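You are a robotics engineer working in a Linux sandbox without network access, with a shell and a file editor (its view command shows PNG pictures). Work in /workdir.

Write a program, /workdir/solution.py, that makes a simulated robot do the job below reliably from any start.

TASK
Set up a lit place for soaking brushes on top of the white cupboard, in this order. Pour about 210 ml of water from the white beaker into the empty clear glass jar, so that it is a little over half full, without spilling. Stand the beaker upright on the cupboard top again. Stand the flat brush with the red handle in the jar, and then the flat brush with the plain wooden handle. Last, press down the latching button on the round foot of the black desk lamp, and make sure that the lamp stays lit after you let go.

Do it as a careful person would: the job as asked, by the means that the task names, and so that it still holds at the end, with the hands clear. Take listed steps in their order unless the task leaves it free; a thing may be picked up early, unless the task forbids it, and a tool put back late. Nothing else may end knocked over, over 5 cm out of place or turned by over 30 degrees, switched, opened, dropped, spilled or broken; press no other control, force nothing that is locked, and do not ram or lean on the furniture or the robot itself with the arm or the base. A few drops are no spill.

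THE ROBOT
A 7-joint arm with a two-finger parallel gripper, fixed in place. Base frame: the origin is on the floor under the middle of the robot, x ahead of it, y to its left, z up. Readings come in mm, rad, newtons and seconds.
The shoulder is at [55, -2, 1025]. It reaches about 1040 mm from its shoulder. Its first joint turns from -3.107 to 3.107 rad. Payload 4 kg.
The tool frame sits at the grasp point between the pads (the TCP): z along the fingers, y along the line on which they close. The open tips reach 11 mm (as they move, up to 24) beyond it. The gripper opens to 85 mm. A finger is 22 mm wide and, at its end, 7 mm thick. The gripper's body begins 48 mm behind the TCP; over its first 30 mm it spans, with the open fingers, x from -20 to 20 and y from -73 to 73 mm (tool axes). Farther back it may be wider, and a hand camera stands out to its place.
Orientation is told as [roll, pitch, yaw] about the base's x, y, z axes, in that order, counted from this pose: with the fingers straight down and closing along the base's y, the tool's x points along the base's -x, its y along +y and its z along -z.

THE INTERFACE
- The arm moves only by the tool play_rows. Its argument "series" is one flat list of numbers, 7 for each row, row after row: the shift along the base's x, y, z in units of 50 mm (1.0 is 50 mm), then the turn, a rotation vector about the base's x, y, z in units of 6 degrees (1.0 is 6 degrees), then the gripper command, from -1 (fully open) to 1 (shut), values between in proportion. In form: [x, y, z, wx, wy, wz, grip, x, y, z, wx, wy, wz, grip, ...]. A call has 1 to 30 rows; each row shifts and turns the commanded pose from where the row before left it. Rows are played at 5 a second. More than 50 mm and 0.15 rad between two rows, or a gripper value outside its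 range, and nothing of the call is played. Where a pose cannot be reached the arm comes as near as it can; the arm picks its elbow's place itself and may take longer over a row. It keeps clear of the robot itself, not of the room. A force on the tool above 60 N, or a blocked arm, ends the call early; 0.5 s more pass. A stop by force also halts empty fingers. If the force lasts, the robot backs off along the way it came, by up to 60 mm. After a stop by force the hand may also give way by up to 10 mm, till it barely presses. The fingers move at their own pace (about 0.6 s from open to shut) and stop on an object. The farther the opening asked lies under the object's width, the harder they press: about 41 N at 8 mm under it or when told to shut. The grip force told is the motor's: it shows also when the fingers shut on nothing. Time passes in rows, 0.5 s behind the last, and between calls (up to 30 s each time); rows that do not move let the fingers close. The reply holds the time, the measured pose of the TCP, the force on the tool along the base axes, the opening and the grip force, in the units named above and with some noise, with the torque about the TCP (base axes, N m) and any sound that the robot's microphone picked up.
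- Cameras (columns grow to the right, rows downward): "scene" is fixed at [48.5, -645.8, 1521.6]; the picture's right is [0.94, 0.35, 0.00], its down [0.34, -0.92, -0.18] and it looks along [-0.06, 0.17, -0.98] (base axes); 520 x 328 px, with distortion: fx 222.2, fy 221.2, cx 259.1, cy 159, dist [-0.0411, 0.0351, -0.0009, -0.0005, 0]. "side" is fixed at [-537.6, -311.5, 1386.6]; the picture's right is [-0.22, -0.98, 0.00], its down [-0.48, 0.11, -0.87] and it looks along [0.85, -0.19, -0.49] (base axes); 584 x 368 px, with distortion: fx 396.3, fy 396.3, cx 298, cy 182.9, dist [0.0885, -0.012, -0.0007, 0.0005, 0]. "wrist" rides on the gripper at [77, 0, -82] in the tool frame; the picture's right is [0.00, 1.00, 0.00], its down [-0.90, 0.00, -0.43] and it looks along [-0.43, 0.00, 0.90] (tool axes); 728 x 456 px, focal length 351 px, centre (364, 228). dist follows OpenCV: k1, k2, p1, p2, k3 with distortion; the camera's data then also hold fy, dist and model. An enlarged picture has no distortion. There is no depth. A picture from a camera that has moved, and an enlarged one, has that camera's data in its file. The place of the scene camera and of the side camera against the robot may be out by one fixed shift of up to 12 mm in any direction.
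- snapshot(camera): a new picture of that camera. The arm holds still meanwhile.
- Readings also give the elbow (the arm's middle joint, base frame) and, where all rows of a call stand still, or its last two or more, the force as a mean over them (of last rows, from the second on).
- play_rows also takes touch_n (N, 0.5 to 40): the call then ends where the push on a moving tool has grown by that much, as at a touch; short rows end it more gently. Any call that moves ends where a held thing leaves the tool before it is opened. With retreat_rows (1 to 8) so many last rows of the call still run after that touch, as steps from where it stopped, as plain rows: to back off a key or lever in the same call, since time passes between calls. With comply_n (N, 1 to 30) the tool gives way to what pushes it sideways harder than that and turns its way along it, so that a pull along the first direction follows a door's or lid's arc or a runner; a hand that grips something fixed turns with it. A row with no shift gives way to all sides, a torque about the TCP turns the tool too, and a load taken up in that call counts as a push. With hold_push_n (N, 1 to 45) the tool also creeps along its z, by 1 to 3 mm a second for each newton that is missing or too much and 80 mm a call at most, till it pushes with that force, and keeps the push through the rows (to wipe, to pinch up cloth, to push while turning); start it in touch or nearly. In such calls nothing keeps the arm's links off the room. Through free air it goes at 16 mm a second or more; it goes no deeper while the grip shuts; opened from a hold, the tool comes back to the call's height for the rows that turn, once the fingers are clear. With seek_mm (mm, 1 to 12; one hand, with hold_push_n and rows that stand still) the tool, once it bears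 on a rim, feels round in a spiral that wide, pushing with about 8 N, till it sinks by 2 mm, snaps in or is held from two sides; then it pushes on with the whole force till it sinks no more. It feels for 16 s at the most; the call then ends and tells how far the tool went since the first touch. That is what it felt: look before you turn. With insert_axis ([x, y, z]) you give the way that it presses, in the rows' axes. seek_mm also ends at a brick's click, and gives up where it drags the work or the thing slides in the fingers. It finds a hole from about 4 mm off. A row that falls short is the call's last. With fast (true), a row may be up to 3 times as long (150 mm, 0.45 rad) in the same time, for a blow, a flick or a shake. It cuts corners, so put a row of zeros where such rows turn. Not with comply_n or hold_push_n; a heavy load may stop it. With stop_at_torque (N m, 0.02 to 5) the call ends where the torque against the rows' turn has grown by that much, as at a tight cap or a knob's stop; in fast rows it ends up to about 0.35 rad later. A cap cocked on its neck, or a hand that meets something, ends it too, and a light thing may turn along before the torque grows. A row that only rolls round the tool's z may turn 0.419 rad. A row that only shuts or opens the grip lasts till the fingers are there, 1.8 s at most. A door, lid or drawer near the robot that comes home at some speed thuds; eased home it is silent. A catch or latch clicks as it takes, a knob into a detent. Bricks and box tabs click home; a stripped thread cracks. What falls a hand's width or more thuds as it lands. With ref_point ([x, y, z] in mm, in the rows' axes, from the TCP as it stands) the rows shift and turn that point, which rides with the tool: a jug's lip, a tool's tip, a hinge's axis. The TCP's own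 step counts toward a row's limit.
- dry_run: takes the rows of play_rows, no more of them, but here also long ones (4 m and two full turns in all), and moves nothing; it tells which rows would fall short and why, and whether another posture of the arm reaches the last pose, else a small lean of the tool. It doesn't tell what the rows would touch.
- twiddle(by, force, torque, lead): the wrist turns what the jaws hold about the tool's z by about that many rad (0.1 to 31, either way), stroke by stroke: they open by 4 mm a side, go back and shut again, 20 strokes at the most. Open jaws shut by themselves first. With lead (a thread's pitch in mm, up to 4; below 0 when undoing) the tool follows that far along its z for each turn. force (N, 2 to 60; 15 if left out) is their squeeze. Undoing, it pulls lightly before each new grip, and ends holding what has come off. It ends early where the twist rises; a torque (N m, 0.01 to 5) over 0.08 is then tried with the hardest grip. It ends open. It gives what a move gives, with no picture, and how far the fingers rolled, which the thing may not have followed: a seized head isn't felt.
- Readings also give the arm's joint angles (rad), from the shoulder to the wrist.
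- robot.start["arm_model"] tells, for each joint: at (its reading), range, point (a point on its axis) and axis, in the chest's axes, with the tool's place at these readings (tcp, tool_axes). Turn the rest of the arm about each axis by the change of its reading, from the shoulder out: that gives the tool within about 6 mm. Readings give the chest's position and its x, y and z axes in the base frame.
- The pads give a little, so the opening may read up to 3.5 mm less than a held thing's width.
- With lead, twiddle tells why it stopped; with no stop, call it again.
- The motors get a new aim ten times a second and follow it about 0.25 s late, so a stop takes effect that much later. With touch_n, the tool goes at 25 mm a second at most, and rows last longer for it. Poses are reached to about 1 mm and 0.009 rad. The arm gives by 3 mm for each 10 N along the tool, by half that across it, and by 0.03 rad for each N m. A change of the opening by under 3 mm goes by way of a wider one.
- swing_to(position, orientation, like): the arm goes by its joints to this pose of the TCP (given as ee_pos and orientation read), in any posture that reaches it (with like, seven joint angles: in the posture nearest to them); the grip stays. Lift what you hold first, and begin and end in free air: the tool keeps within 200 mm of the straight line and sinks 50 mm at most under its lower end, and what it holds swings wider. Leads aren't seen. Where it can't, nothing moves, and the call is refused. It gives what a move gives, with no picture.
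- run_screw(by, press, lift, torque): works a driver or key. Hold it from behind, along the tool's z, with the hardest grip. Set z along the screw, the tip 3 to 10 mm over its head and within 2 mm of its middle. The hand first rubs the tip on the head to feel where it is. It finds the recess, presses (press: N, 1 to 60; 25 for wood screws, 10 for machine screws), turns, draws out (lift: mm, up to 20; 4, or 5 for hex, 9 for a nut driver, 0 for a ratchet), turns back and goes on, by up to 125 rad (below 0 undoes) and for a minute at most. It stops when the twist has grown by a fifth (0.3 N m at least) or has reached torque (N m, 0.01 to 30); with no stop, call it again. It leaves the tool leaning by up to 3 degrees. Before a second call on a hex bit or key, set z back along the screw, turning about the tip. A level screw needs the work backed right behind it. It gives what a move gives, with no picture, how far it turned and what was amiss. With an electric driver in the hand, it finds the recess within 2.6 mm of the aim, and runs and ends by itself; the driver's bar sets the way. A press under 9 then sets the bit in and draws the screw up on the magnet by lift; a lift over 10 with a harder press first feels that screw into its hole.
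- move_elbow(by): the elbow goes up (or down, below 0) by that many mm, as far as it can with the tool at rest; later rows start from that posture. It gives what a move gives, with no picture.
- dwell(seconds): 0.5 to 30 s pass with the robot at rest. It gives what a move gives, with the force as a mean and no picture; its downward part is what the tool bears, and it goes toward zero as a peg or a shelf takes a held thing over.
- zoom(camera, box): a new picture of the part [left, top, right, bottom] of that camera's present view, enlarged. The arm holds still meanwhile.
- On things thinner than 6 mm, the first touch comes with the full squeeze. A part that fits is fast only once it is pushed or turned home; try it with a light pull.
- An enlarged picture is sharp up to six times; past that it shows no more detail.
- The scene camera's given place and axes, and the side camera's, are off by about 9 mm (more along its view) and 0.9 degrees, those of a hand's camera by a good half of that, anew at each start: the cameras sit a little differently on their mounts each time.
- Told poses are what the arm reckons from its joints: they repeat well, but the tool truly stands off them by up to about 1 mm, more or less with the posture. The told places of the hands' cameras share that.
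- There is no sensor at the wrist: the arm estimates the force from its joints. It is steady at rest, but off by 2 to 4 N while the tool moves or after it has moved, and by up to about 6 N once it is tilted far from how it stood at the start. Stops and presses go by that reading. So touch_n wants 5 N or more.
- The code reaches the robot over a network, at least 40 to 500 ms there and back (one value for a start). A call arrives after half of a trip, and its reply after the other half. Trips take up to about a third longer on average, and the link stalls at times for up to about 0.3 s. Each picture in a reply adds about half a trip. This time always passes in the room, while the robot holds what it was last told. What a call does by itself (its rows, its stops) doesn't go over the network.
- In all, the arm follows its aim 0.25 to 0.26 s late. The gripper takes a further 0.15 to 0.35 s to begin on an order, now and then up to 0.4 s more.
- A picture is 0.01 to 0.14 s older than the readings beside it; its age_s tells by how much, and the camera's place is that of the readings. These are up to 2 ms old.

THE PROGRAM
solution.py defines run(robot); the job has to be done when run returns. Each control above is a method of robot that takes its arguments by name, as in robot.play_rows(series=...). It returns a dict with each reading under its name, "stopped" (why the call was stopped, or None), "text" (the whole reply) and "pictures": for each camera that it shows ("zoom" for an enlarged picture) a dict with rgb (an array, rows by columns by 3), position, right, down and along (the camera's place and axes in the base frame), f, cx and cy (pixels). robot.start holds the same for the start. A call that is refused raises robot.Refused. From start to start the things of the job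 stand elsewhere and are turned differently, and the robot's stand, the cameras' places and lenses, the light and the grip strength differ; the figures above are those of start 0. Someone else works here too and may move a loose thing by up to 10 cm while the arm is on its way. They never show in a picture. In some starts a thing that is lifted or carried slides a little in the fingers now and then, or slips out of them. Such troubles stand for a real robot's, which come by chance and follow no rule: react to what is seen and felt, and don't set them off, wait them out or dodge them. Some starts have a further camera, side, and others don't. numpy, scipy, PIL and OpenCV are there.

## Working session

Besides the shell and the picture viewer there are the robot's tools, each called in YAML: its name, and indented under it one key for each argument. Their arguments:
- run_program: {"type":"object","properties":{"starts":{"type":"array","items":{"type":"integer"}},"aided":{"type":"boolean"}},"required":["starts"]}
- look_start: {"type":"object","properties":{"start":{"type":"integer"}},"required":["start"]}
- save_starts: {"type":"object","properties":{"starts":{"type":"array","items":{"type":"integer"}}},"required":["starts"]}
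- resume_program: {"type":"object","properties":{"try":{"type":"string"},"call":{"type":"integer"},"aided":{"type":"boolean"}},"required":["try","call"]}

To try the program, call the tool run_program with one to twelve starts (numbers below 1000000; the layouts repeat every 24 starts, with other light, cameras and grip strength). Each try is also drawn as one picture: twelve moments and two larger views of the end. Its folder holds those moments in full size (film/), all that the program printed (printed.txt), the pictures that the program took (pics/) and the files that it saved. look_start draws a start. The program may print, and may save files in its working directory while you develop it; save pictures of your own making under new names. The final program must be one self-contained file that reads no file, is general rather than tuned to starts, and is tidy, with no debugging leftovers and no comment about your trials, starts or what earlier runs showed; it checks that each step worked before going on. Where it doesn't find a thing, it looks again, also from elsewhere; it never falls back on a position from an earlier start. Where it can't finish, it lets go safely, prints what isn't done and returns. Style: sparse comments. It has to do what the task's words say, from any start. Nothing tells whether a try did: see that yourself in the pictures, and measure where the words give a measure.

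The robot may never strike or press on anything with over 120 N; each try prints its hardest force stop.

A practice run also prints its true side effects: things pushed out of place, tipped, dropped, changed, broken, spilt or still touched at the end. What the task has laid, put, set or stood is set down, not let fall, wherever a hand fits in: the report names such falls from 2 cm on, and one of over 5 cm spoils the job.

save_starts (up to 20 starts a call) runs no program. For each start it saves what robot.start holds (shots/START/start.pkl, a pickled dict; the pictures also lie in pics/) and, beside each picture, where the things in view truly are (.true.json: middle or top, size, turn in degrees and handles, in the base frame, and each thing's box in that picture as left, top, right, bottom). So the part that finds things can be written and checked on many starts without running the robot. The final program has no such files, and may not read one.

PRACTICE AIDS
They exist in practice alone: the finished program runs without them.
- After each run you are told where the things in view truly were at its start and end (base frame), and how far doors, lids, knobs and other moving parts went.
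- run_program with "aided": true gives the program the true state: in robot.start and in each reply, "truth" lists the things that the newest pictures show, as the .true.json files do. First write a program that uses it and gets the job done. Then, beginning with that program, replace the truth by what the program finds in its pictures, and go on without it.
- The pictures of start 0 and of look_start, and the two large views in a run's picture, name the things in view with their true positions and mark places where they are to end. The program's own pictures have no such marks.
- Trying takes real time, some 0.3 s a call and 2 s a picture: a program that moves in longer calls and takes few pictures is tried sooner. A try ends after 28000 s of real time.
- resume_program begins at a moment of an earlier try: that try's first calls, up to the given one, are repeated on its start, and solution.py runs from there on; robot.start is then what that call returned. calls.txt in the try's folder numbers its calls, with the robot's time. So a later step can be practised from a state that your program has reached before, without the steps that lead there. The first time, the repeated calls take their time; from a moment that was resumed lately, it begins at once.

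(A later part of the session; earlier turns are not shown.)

View /workdir/pics/a.png

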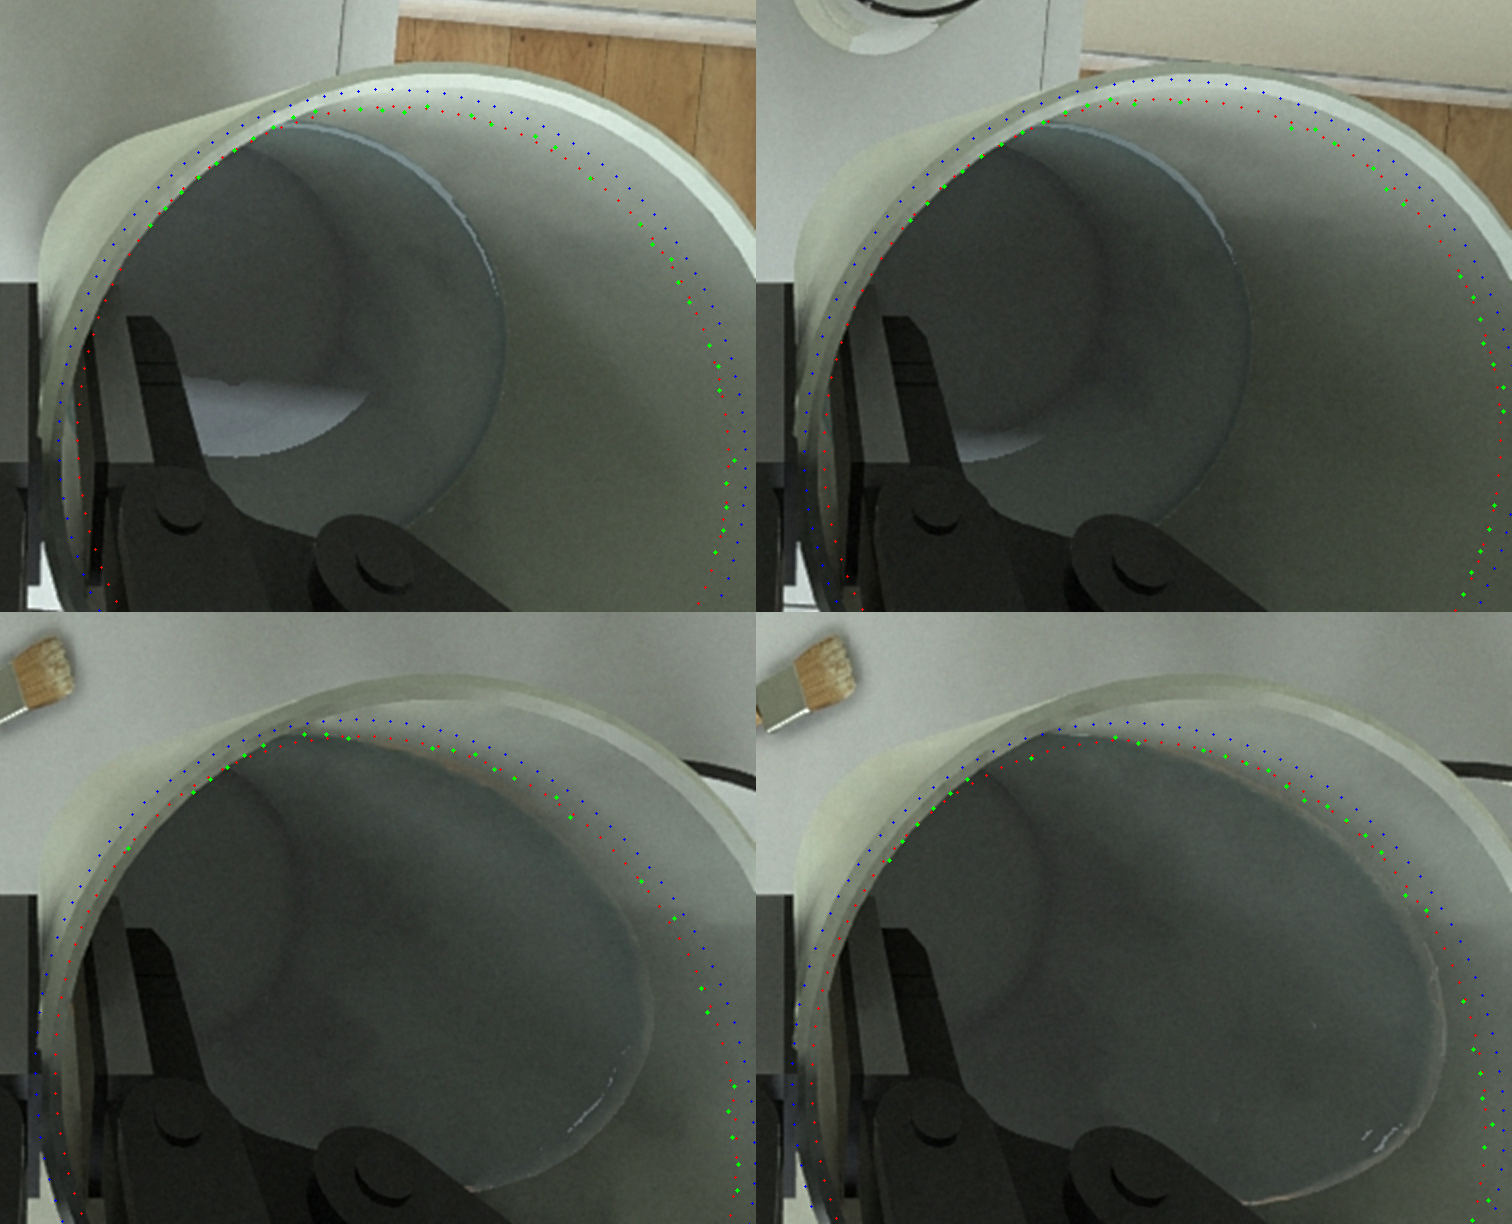

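```bash
cd /workdir/dev; ls; cat build.sh; wc -l s*.py; ls /workdir/runs | tail -5
```

```text
aid.py
bak1
base.py
build.sh
common.py
ends.py
kin0.py
m1.py
margins.py
mounts.pkl
ortho.py
p1.py
p2.py
p3.py
p4.py
p5.py
pourtest.py
pv.py
s1_kin.py
s2_arm.py
s3_see.py
s4_plans.old
s4_plans.py
s5_job.py
show.py
t_brush.py
t_brush2.py
t_brush3.py
t_brush4.py
t_btn.py
t_chk.py
t_front.py
t_front2.py
t_front3.py
t_front4.py
t_front5.py
t_gap.py
t_hand.py
t_held.py
t_held2.py
t_held3.py
t_ik.py
t_inhand.py
t_kin.py
t_mask.py
t_ortho.py
t_over.py
t_plan.py
t_plan2.py
t_plan3.py
t_plan4.py
t_plan5.py
t_ready.py
t_ring.py
t_show.py
t_water.py
trace.py
var.py
variant.json
x_lift.py
x_slip.py
#!/bin/bash
cd /workdir/dev
cat s1_kin.py s2_arm.py s3_see.py s4_plans.py s5_job.py $1 > ../solution.py
python3 -m pyflakes ../solution.py 2>/dev/null | head; python3 -c "import ast;ast.parse(open('/workdir/solution.py').read())"; wc -l ../solution.py
  190 s1_kin.py
  231 s2_arm.py
  431 s3_see.py
  324 s4_plans.py
  569 s5_job.py
   12 show.py
 1757 total
032_start156
032_start157
032_start158
032_start159
032_start160
```

```bash
cd /workdir/dev; cat s3_see.py
```

```text
# ---------------------------------------------------------------- seeing

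def ramp(values, low, high):
    return np.clip((values - low) / (high - low), 0, 1)


def seen_mean(values, weights=1.0, least=0.0):
    """The mean along the last axis, where hidden values (nan) count as nought only if over 1 - least are hidden."""
    weights = np.broadcast_to(weights, values.shape)
    seen = np.where(np.isnan(values), 0, weights).sum(-1)
    return np.nansum(values * weights, -1) / np.maximum(seen, least * weights.sum(-1) + 1e-9)


def finger_outlines(opening):
    half, tip = opening / 2, finger_reach(opening)
    pad = [(half, tip - 1), (half + 10, tip - 1), (half + 17, tip - 40), (half, tip - 40)]
    link = [(half, tip - 42), (half + 18, tip - 42), (0.5 * half + 48, -54), (0.3 * half + 55, -70), (8, -70)]
    return [np.array([(x, side * y, z) for x in (-depth, depth) for y, z in outline])
            for outline, depth in ((pad, 11), (link, 18)) for side in (-1, 1)]


class View:
    """A picture and its camera. mount, the camera's shift and turn from its told place, may be refined later."""

    def __init__(self, picture, mount=np.zeros(6), tool=None, opening=None):
        self.picture, self.mount, self.f = picture, mount, picture["f"]
        self.told = np.array(picture["position"]), np.stack([picture[k] for k in ("right", "down", "along")], 1)
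        rgb = cv2.GaussianBlur(picture["rgb"].astype(np.float32), (0, 0), 0.6) + 4
        light, hues = np.log(rgb.mean(2)), np.log(rgb[..., :2] / rgb[..., 1:])
        pale = (light > np.median(light)) & (np.abs(hues).max(2) < 0.2)
        if pale.mean() > 0.01:
            hues -= np.median(hues[pale], 0)
        self.light = light - np.percentile(light, 85)
        self.red, self.yellow = hues[..., 0], hues[..., 1]
        self.grey = 1 - ramp(np.abs(hues).sum(2), 0.22, 0.4)
        self.colours = {"red": ramp(self.red - self.yellow, 0.15, 0.8),
                        "wood": (ramp(self.yellow, 0.07, 0.36) * ramp(self.red, -0.05, 0.1)
                                 * ramp(self.red - self.yellow, 0.5, 0.25))}
        if opening is not None:
            self.hide(finger_outlines(opening), tool)

    def hide(self, solids, pose):
        """Blanks what lies behind convex solids, given by their corners in the axes of a pose."""
        hidden = np.zeros(self.light.shape, np.uint8)
        for corners in solids:
            cv2.fillConvexPoly(hidden, cv2.convexHull(self.pixels(pose[0] + corners @ pose[1].T).astype(np.int32)), 1)
        for layer in (self.light, self.red, self.grey, *self.colours.values()):
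            layer[cv2.dilate(hidden, np.ones((7, 7))) > 0] = np.nan

    def pose(self, mount=None):
        mount = self.mount if mount is None else mount
        return self.told[0] + self.told[1] @ mount[:3], self.told[1] @ turn(mount[3:])

    def pixel_size(self, point):
        return norm(point - self.told[0]) / self.f

    def pixels(self, points):
        position, axes = self.pose()
        local = (points - position) @ axes
        x, y = (local[..., k] / np.maximum(local[..., 2], 1.0) for k in (0, 1))
        if "dist" in self.picture:
            (k1, k2, p1, p2, k3), r = self.picture["dist"], x * x + y * y
            gain = np.where(r < 2.2, 1 + k1 * r + k2 * r ** 2 + k3 * r ** 3, 9)
            x, y = x * gain + 2 * p1 * x * y + p2 * (r + 2 * x * x), y * gain + p1 * (r + 2 * y * y) + 2 * p2 * x * y
        return np.stack([self.picture["cx"] + self.f * x, self.picture["cy"] + self.picture.get("fy", self.f) * y], -1)

    def on_plane(self, pixels, point, normal=UP, mount=None):
        position, axes = self.pose(mount)
        rays = np.c_[(pixels - [self.picture["cx"], self.picture["cy"]]) / self.f, np.ones(len(pixels))] @ axes.T
        return position + rays * ((point - position) @ normal / (rays @ normal))[:, None]

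    def aim(self):
        return self.on_plane(np.array([[self.picture["cx"], self.picture["cy"]]]), UP * TOP)[0]

    def sample(self, layers, points):
        rows, columns = np.moveaxis(self.pixels(points)[..., ::-1], -1, 0) - 0.5
        return [ndimage.map_coordinates(layer, [rows, columns], order=1, cval=np.nan) for layer in layers]


def find_front(views, shoulder):
    """The gap between the top and the doors: a thin dark line in white, with the floor on its outer side."""
    points = []
    for view in views:
        light = np.nan_to_num(view.light, nan=-3)
        around = ndimage.grey_closing(light, 5)
        line = (around - light > 0.07) & (around > -0.55) & (ndimage.minimum_filter(np.nan_to_num(view.grey), 3) > 0.5)
        pixels = np.argwhere(line)[:, ::-1] + 0.5
        found = view.on_plane(pixels, UP * TOP)
        points.append(found[(norm(found - view.told[0]) < 900) & ((found - view.told[0]) @ view.told[1][:, 2] > 0)])
    points, lines = np.vstack(points), []
    for out in heading(np.arange(0, 360, 0.5)):
        votes = ndimage.uniform_filter1d(np.histogram((shoulder - points) @ out, np.arange(100, 600, 2))[0] * 1.0, 2)
        lines.append((votes.max(), 100 + 2 * votes.argmax(), out))
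    best = (240.0, None)
    for _, offset, out in sorted(lines, key=lambda line: -line[0])[:60]:
        middle = at_height(shoulder, TOP) - out * offset
        for width in (4, 2.5, 2):
            near = points[np.abs((points - middle) @ out) < width]
            if len(near) < 30:
                break
            middle = near.mean(0)
            way = np.linalg.svd(near - middle, full_matrices=False)[2][0]
            out = np.cross(UP, way) * np.sign(np.cross(UP, way) @ out)
        else:
            covered, ends = np.histogram((near - middle) @ way, np.arange(-900, 900, 5))
            along = ends[:-1][ndimage.binary_opening(covered > 0, np.ones(12))]
            spots = middle + way * along[:, None, None] + out * np.array([-25, -60, -200, 40, 70, 130, 200])[:, None]
            white = np.concatenate([grey * ramp(light, -0.9, -0.6) for grey, light in
                                    (view.sample((view.grey, view.light), spots) for view in views)])
            inner = seen_mean(white[:, :3].ravel())
            outer = max(seen_mean(1 - white[:, k:].ravel(), least=0.1) for k in (3, 5))
            mark = 5 * len(along) * ramp(inner, 0.4, 0.8) * ramp(outer, 0.3, 0.7)
            if mark > best[0]:
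                best = mark, (middle, out)
    return best[1]


class Ring(NamedTuple):
    """A round feature: a dark "band", a "step" from dark inside to white outside, or an "edge" of either sense."""
    kind: str
    radius: float
    height: float
    spread: float
    contrast: float
    least_share: float = 0.5
    darkest: float = -9.0

    def widened(self, pixel_size):
        return self._replace(spread=max(self.spread, pixel_size * (2.0 if self.kind == "band" else 1.0)))

    def strength(self, at):
        """at(r) gives the lightness and the greyness r mm outside the feature."""
        (inner, _), (outer, grey) = at(-self.spread), at(self.spread)
        if self.kind == "band":
            return (np.minimum(inner, outer) - at(0)[0]) / self.contrast
        if self.kind == "edge":
            return np.abs(outer - inner) / self.contrast
        return (outer - inner) * grey * (at(-4 * self.spread)[0] > self.darkest) / self.contrast

    def strength_along(self, view, centre, ways, radius):
        return self.strength(lambda by: view.sample((view.light, view.grey), centre + ways * (radius + by)))


RINGS = {"jar": Ring("band", 37.4, JAR_HEIGHT, 2.6, 0.45, least_share=0.38),
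         "foot": Ring("step", FOOT_RADIUS - 1, 12, 5.0, 0.9),
         "beaker": Ring("step", BEAKER_IN, BEAKER_HEIGHT, 1.1, 0.12, least_share=0.62, darkest=-1.35)}
HELD_RIM = Ring("step", BEAKER_IN, BEAKER_HEIGHT, 0.6, 0.035)


def search_ring(view, ring, middle, axes, spans):
    """The best place and radius for a ring within a level rectangle, and the share of the ring that shows there."""
    middle = at_height(middle, TOP + ring.height)
    ring = ring.widened(max(1.15 * (view.told[0][2] - middle[2]), 120) / view.f)
    cell, radii = ring.spread / (1.25 if ring.spread < 2 else 2.5), ring.radius * np.linspace(0.95, 1.05, 5)
    pad = int(radii[-1] / cell) + 2
    a, b = (np.arange(-int(span / cell) - pad, int(span / cell) + pad + 1) * cell for span in spans)
    layers = view.sample((view.light, view.grey), middle + a[:, None, None] * axes[0] + b[None, :, None] * axes[1])
    total, count = np.zeros((2, len(radii), len(a) - 2 * pad, len(b) - 2 * pad), np.float32)
    for way in heading(np.arange(0, 360, 7.5))[:, :2] / cell:
        strength = ring.strength(
            lambda by: [np.roll(layer, -np.round(way * by).astype(int), (0, 1)) for layer in layers])
        seen, strength = np.isfinite(strength), np.nan_to_num(np.clip(strength, -0.3, 1))
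        for k, (i, j) in enumerate(np.round(pad + way * radii[:, None]).astype(int)):
            window = np.s_[i:i + total.shape[1], j:j + total.shape[2]]
            total[k] += strength[window]
            count[k] += seen[window]
    share = total / np.maximum(count, 32)
    k, i, j = np.unravel_index(share.argmax(), share.shape)
    return middle + a[i + pad] * axes[0] + b[j + pad] * axes[1], radii[k], share.max()


def ring_edges(view, ring, centre, ways, reach):
    """The pixels at which the ring's edge shows within reach of where it is expected, one for each way out at most."""
    ring, radii = ring.widened(0.9 * view.pixel_size(centre)), ring.radius + np.linspace(-reach, reach, 41)
    strength = np.nan_to_num(ring.strength_along(view, centre, ways[:, None], radii[:, None]))
    peak, where = strength.max(1, keepdims=True), strength.argmax(1)[:, None]
    weight = np.maximum(strength - 0.6 * peak, 0) * (np.abs(radii - radii[where]) < 1.5 * ring.spread)
    good = (peak[:, 0] > 0.5) & (np.abs(where[:, 0] - 20) < 19)
    return view.pixels(centre + ways[good] * (weight[good] @ radii / weight[good].sum(1))[:, None])


def circle_through(points):
    flat = points[:, :2] - points[0, :2]
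    x, y, c = np.linalg.lstsq(np.c_[2 * flat, np.ones(len(flat))], (flat ** 2).sum(1), rcond=None)[0]
    return points[0] + [x, y, 0], np.sqrt(c + x * x + y * y)


def trace_ring(view, ring, centre, radius):
    """The edge pixels of a level ring that has been found roughly, or None."""
    size, ways = view.pixel_size(centre), heading(np.arange(0, 360, 4))
    for reach in (2.2, 1.6):
        pixels = ring_edges(view, ring._replace(radius=radius), centre, ways, max(reach * size, reach, ring.spread))
        for width in (2.5, 1.5, 0.9):
            if len(pixels) < 36:
                return None
            points = view.on_plane(pixels, centre)
            centre, radius = circle_through(points)
            pixels = pixels[np.abs(norm(points - centre) - radius) < width * max(size, 0.6, ring.spread / 4)]
    return pixels if len(pixels) >= 36 and abs(radius / ring.radius - 1) < 0.08 else None


def ring_shows(view, ring, place):
    """Whether the ring is where it is expected, judged by as little of it as is in view."""
    centre, radii = at_height(place, TOP + ring.height), ring.radius + np.linspace(-2, 2, 9)[:, None]
    ways = heading(np.arange(0, 360, 3))[:, None]
    strength = ring.widened(view.pixel_size(centre)).strength_along(view, centre, ways, radii)
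    strength = strength[np.isfinite(strength).all(1)]
    return len(strength) >= 4 and (strength.max(1) > 0.5).mean() > 0.8


def ring_place(view, ring, pixels, mount=None):
    centre, radius = circle_through(view.on_plane(pixels, UP * (TOP + ring.height), mount=mount))
    return at_height(centre, TOP), radius - ring.radius


def fit_mount(series):
    """The camera's offset with which the sightings (view, ring, pixels) of each series agree best."""
    def errors(x):
        found = [x[:3] / 4.5, x[3:6] / 0.008, x[6:] / 0.3]
        for sightings, oversize in zip(series, x[6:]):
            places, radii = (np.array(v) for v in zip(*(ring_place(*sighting, x[:6]) for sighting in sightings)))
            doubt = np.array([view.pixel_size(places[0]) * (90 / len(pixels)) ** 2 for view, _, pixels in sightings])
            weight = 1 / np.hypot(0.5, 0.4 * doubt)
            found += [((places - weight ** 2 @ places / (weight ** 2).sum()) * weight[:, None])[:, :2].ravel(),
                      (radii - oversize) / np.hypot(0.1, 0.2 * doubt)]
        return np.concatenate(found)

    return least_squares(errors, np.zeros(6 + len(series)), loss="soft_l1", f_scale=2.0, x_scale="jac").x[:6]


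def beaker_radius(height):
    return BEAKER_IN - BEAKER_TAPER * (BEAKER_HEIGHT - height)


def water_ml(name, height):
    if name == "jar":
        return np.pi * JAR_IN ** 2 * (height - JAR_FLOOR) / 1000
    return np.pi * beaker_radius((height + BEAKER_FLOOR) / 2) ** 2 * (height - BEAKER_FLOOR) / 1000


def water_level(view, name, place):
    """The height of the water's bluish edge on the inner wall, as seen through the mouth, or None."""
    rim = RINGS[name].height
    heights = np.arange(8, rim - 2, 0.25)
    radii = (beaker_radius(heights) if name == "beaker" else np.full(len(heights), JAR_IN)) - 0.4
    wall = place + UP * heights[:, None, None] + heading(np.arange(0, 360, 4)) * radii[:, None, None]
    camera = view.pose()[0]
    mouth = wall + (camera - wall) * ((TOP + rim - wall[..., 2]) / (camera[2] - wall[..., 2]))[..., None]
    red = np.where(norm(level(mouth - place)) < radii[-1] - 2, view.sample([view.red], wall)[0], np.nan)
    step = red[16:] - red[:-16]
    rise = seen_mean(np.clip(step, -0.02, 0.06), least=0.2) + 0.1 * seen_mean(np.clip(step, -0.15, 0.15), least=0.2)
    best = rise.argmax()
    near = slice(max(best - 16, 0), best + 17)
    weight = np.maximum(rise[near] - 0.6 * rise[best], 0)
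    return weight @ heights[8:-8][near] / weight.sum() if rise[best] > 0.018 else None


def beaker_in_hand(view, tool, held):
    """The pose in the tool's axes at which the held beaker's rim shows near the expected one, or None."""
    rim, axes = carried(tool, held)
    pinch, ways = rim - axes @ [46, 0, 8], heading(np.arange(-140, 141, 4))

    def posed(x):
        R = turn_about(axes[:, 0], x[..., 3])
        return pinch + x[..., :3] @ axes.T + R @ (rim - pinch), R @ axes

    def errors(x):
        centre, R = posed(x)
        return np.r_[(norm(view.on_plane(pixels, centre, R[:, 2]) - centre) - HELD_RIM.radius) / 0.3, x / doubt]

    doubt = np.array([1.0, 2.5, 2.5, 4.0])
    x = np.stack(grid((-1, 0, 1), np.arange(-6, 7), np.arange(-12, 4), np.arange(-18, 19, 1.5)), 1)
    centres, R = posed(x)
    spokes = ways[::2] @ R.swapaxes(1, 2)
    inner, outer = (np.clip(ring.strength_along(view, centres[:, None], spokes, ring.radius), -0.3, 1)
                    for ring in (HELD_RIM, Ring("edge", BEAKER_OUT + 0.5, BEAKER_HEIGHT, 1.0, 0.06)))
    x = x[np.argmax(seen_mean(inner + outer, least=0.5) - 0.1 * np.log1p(((x / doubt) ** 2).sum(1)))]
    for _ in range(2):
        centre, R = posed(x)
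        pixels = ring_edges(view, HELD_RIM, centre, ways @ R.T, 1.1)
        fit = least_squares(errors, x, loss="soft_l1")
        x = fit.x
    return relative(tool, posed(x)) if (np.abs(fit.fun[:-4]) < 1).sum() >= 20 else None


def climb(score, x, steps, rounds=5):
    """The best point near x, by ever finer grids; score takes a batch of points."""
    tries = np.stack(grid(*[(-1, -0.5, 0, 0.5, 1) if len(x) < 4 else (-1, 0, 1)] * len(x)), 1) * steps
    for k in range(rounds):
        marks = score(x + tries * 0.6 ** k)
        x = x + tries[marks.argmax()] * 0.6 ** k
    return x, marks.max()


def brush_contrasts(view, name, tips, axes, lowest=68):
    """For a batch of brushes, how the colour drops across the handle's sides, end and neck, and the bristles' root."""
    z = np.r_[BRUSH_LENGTH, 60, 29, np.linspace(lowest, 194, 14)]
    radius = np.interp(z, (60, 125, BRUSH_LENGTH), (4.9, 5.9, 3.3))[:, None]
    middle, axes = tips[:, None] + axes[:, None] * z[:, None], axes[:, None]
    ray = unit(middle - view.pose()[0])
    side = unit(np.cross(axes, ray))
    ahead, near, edge = np.cross(ray, side), np.cross(axes, side) * radius, side * radius

    def drop(colour, points, ways):
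        gaps = ways[:, :, None] * np.array([0.8, 1.8, 3.2])[:, None]
        inside, outside = view.sample([view.colours[colour]], points[:, :, None] + np.stack([-gaps, gaps]))[0]
        return (inside - outside).reshape(len(tips), -1)

    def across(colour, k, sense, rise, half):
        points = (middle + rise * near)[:, k, None] + side[:, k, None] * [[-half], [half]]
        return drop(colour, points, sense * ahead[:, k, None])

    sides = np.hstack([drop(name, (middle + sense * edge)[:, 3:], sense * side[:, 3:]) for sense in (-1, 1)])
    return (sides, across(name, 0, 1, np.sign(dot(axes, ray))[..., None], 0.8), across(name, 1, -1, 1.05, 1.0),
            across("wood", 2, 1, 1.05, 5.0))


def weighed(parts, weights, hidden=0.25):
    return sum(weight * np.nan_to_num(part, nan=hidden).mean(1) for part, weight in zip(parts, weights))


def lying_brush(middle, way):
    return middle + way * BRUSH_LENGTH / 2 + UP * BRUSH_THICKNESS / 2, frame(-way, UP)


def brush_middle(brush):
    return brush[0] + brush[1][:, 2] * BRUSH_LENGTH / 2


def lying_contrasts(view, name, x):
    tips, R = lying_brush(np.c_[x[:, :2], np.full(len(x), TOP)], heading(x[:, 2]))
    return brush_contrasts(view, name, tips, R[..., 2])


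def fit_lying(view, name, middle, way, shifts):
    """The best pose of a lying brush along a line, its mark, and how well its sides, end, neck and root show."""
    def score(x):
        return weighed(lying_contrasts(view, name, x), (0.46, 0.18, 0.18, 0.18))

    x = np.c_[(middle + way * shifts[:, None])[:, :2], np.full(len(shifts), np.degrees(np.arctan2(way[1], way[0])))]
    x, mark = climb(score, x[score(x).argmax()], [2.0, 2.0, 1.5])
    shown = [seen_mean(part[0], least=0.4) for part in lying_contrasts(view, name, x[None])]
    return lying_brush(at_height(x, TOP), heading(x[2])), mark, shown


def search_brush(view, name, middle, axes, spans):
    """The best pose for a lying brush within a level rectangle, its mark, and whether the way it points is plain."""
    a, b = (np.arange(-span, span, 1.5) for span in spans)
    spots = at_height(middle, TOP + BRUSH_THICKNESS / 2) + a[:, None, None] * axes[0] + b[None, :, None] * axes[1]
    coloured = view.sample([view.colours[name]], spots)[0] > 0.45
    parts, count = ndimage.label(coloured & ~ndimage.maximum_filter(ndimage.minimum_filter(coloured, 14), 20))
    best = None, 0.0, False
    for k in np.argsort(-np.bincount(parts.ravel(), minlength=count + 1)[1:])[:8]:
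        points = spots[parts == k + 1]
        centre = points.mean(0)
        way = np.linalg.svd(points - centre, full_matrices=False)[2][0]
        if len(points) < 50 or np.ptp((points - centre) @ way) < 30:
            continue
        fits = [fit_lying(view, name, centre, sense * way, np.arange(-40, 100, 2.0)) for sense in (-1, 1)]
        (_, other, _), (pose, mark, (sides, end, neck, root)) = sorted(fits, key=lambda fit: fit[1])
        if mark > max(best[1], 0.33) and sides > 0.35:
            best = pose, mark, min(neck, max(root, end)) > 0.35 and mark > other + 0.04
    return best


def brush_in_hand(view, tool, name, held):
    """The held brush's pose in the tool's axes; it may have slid along the pads and turned between them."""
    tip, axes = carried(tool, held)
    pinch = tip + axes[:, 2] * (axes[:, 2] @ (tool[0] + tool[1][:, 2] * 17 - tip))

    def posed(x):
        R = turn_about(tool[1][:, 1], x[:, 1]) @ axes
        return pinch + R[..., 2] * (x[:, :1] - norm(pinch - tip)) + x[:, 2:] @ tool[1].T[1:], R

    def score(x):
        tips, R = posed(x)
        unlikely = 0.02 * np.log1p(((x / [3, 3, 1, 3]) ** 2).sum(1))
        return weighed(brush_contrasts(view, name, tips, R[..., 2]), (0.35, 0.25, 0.25, 0.15), 0) - unlikely

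    x = np.stack(grid(np.arange(-30, 31, 2.0), np.arange(-40, 41, 1.0), [0], np.arange(-25, 6, 5)), 1)
    x, mark = climb(score, x[score(x).argmax()], [1.5, 1.0, 1.0, 2.0], 7)
    return relative(tool, [v[0] for v in posed(x[None])]), mark


def search_standing(views, name, jar):
    """The ends of the brush that stands in the jar, and its mark."""
    def line(x):
        tips = jar + np.c_[x[:, :2], np.full(len(x), JAR_FLOOR)]
        return tips, unit(jar + np.c_[x[:, 2:], np.full(len(x), JAR_HEIGHT)] - tips)

    def score(x):
        outside = np.maximum(np.maximum(norm(x[:, :2]), norm(x[:, 2:])) - (JAR_IN - 2), 0)
        marks = [weighed(brush_contrasts(view, name, *line(x), 115)[:2], (0.75, 0.25), 0.15) for view in views]
        return np.mean(marks, 0) - 0.03 * outside

    disc = np.stack(grid(*[np.arange(-32, 33, 4.0)] * 2), 1)
    disc = disc[norm(disc) < JAR_IN - 2]
    x = np.hstack([disc[index] for index in grid(np.flatnonzero((disc % 8 == 0).all(1)), np.arange(len(disc)))])
    tips, axes = line(x)
    points, rough = tips[:, None] + axes[:, None] * np.r_[np.linspace(115, 192, 8), 215, 230][:, None], 0
    for view in views:
        colour = np.nan_to_num(view.colours[name])
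        thin = colour - ndimage.grey_opening(colour, int(24 / view.pixel_size(jar + UP * 150)))
        along = np.nan_to_num(view.sample([ndimage.gaussian_filter(thin, 5)], points)[0])
        rough = rough + along @ np.r_[np.ones(8), -1, -1]
    fits = [climb(score, x[k], [4, 4, 2.5, 2.5], 7) for k in np.argsort(-rough)[:12]]
    x, mark = max(fits, key=lambda fit: fit[1])
    tips, axes = line(x[None])
    return (tips[0], tips[0] + axes[0] * BRUSH_LENGTH), mark


def search_button(view, foot):
    """The top of the button, as the roundest small outline on the lamp's foot, and how far it outdoes the next best."""
    steps = np.arange(-84, 84.1, 0.4)
    offsets = np.stack(np.meshgrid(steps, steps, [BUTTON_HEIGHT], indexing="ij"), -1)[:, :, 0]
    flat = view.sample([view.light], foot + offsets)[0]
    slope = np.dot(np.stack(np.gradient(ndimage.gaussian_filter(flat, 1.0)), -1), [1, 1j])
    grain, slope = 2.5 * np.nanmedian(np.abs(slope)) + 1e-3, np.nan_to_num(slope)
    reach = np.dot(offsets[180:241, 180:241, :2], [1, 1j])
    ring = np.exp(-((np.abs(reach) - BUTTON_RADIUS) / 0.7) ** 2 - 2j * np.angle(reach))
    roundness = fftconvolve(slope ** 2 / (np.abs(slope) ** 2 + grain ** 2), ring, "same").real / np.abs(ring).sum()
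    roundness[np.abs(norm(level(offsets)) - 52) > 22] = 0
    best = offsets[np.unravel_index(roundness.argmax(), roundness.shape)]
    return foot + best, roundness.max() - roundness[norm(offsets - best) > 2.5 * BUTTON_RADIUS].max()


def brightening(before, after):
    """By how much the lamp's warm light has grown between two views from the same place."""
    return np.log(after.picture["rgb"][..., 0].mean() / before.picture["rgb"][..., 0].mean())
```

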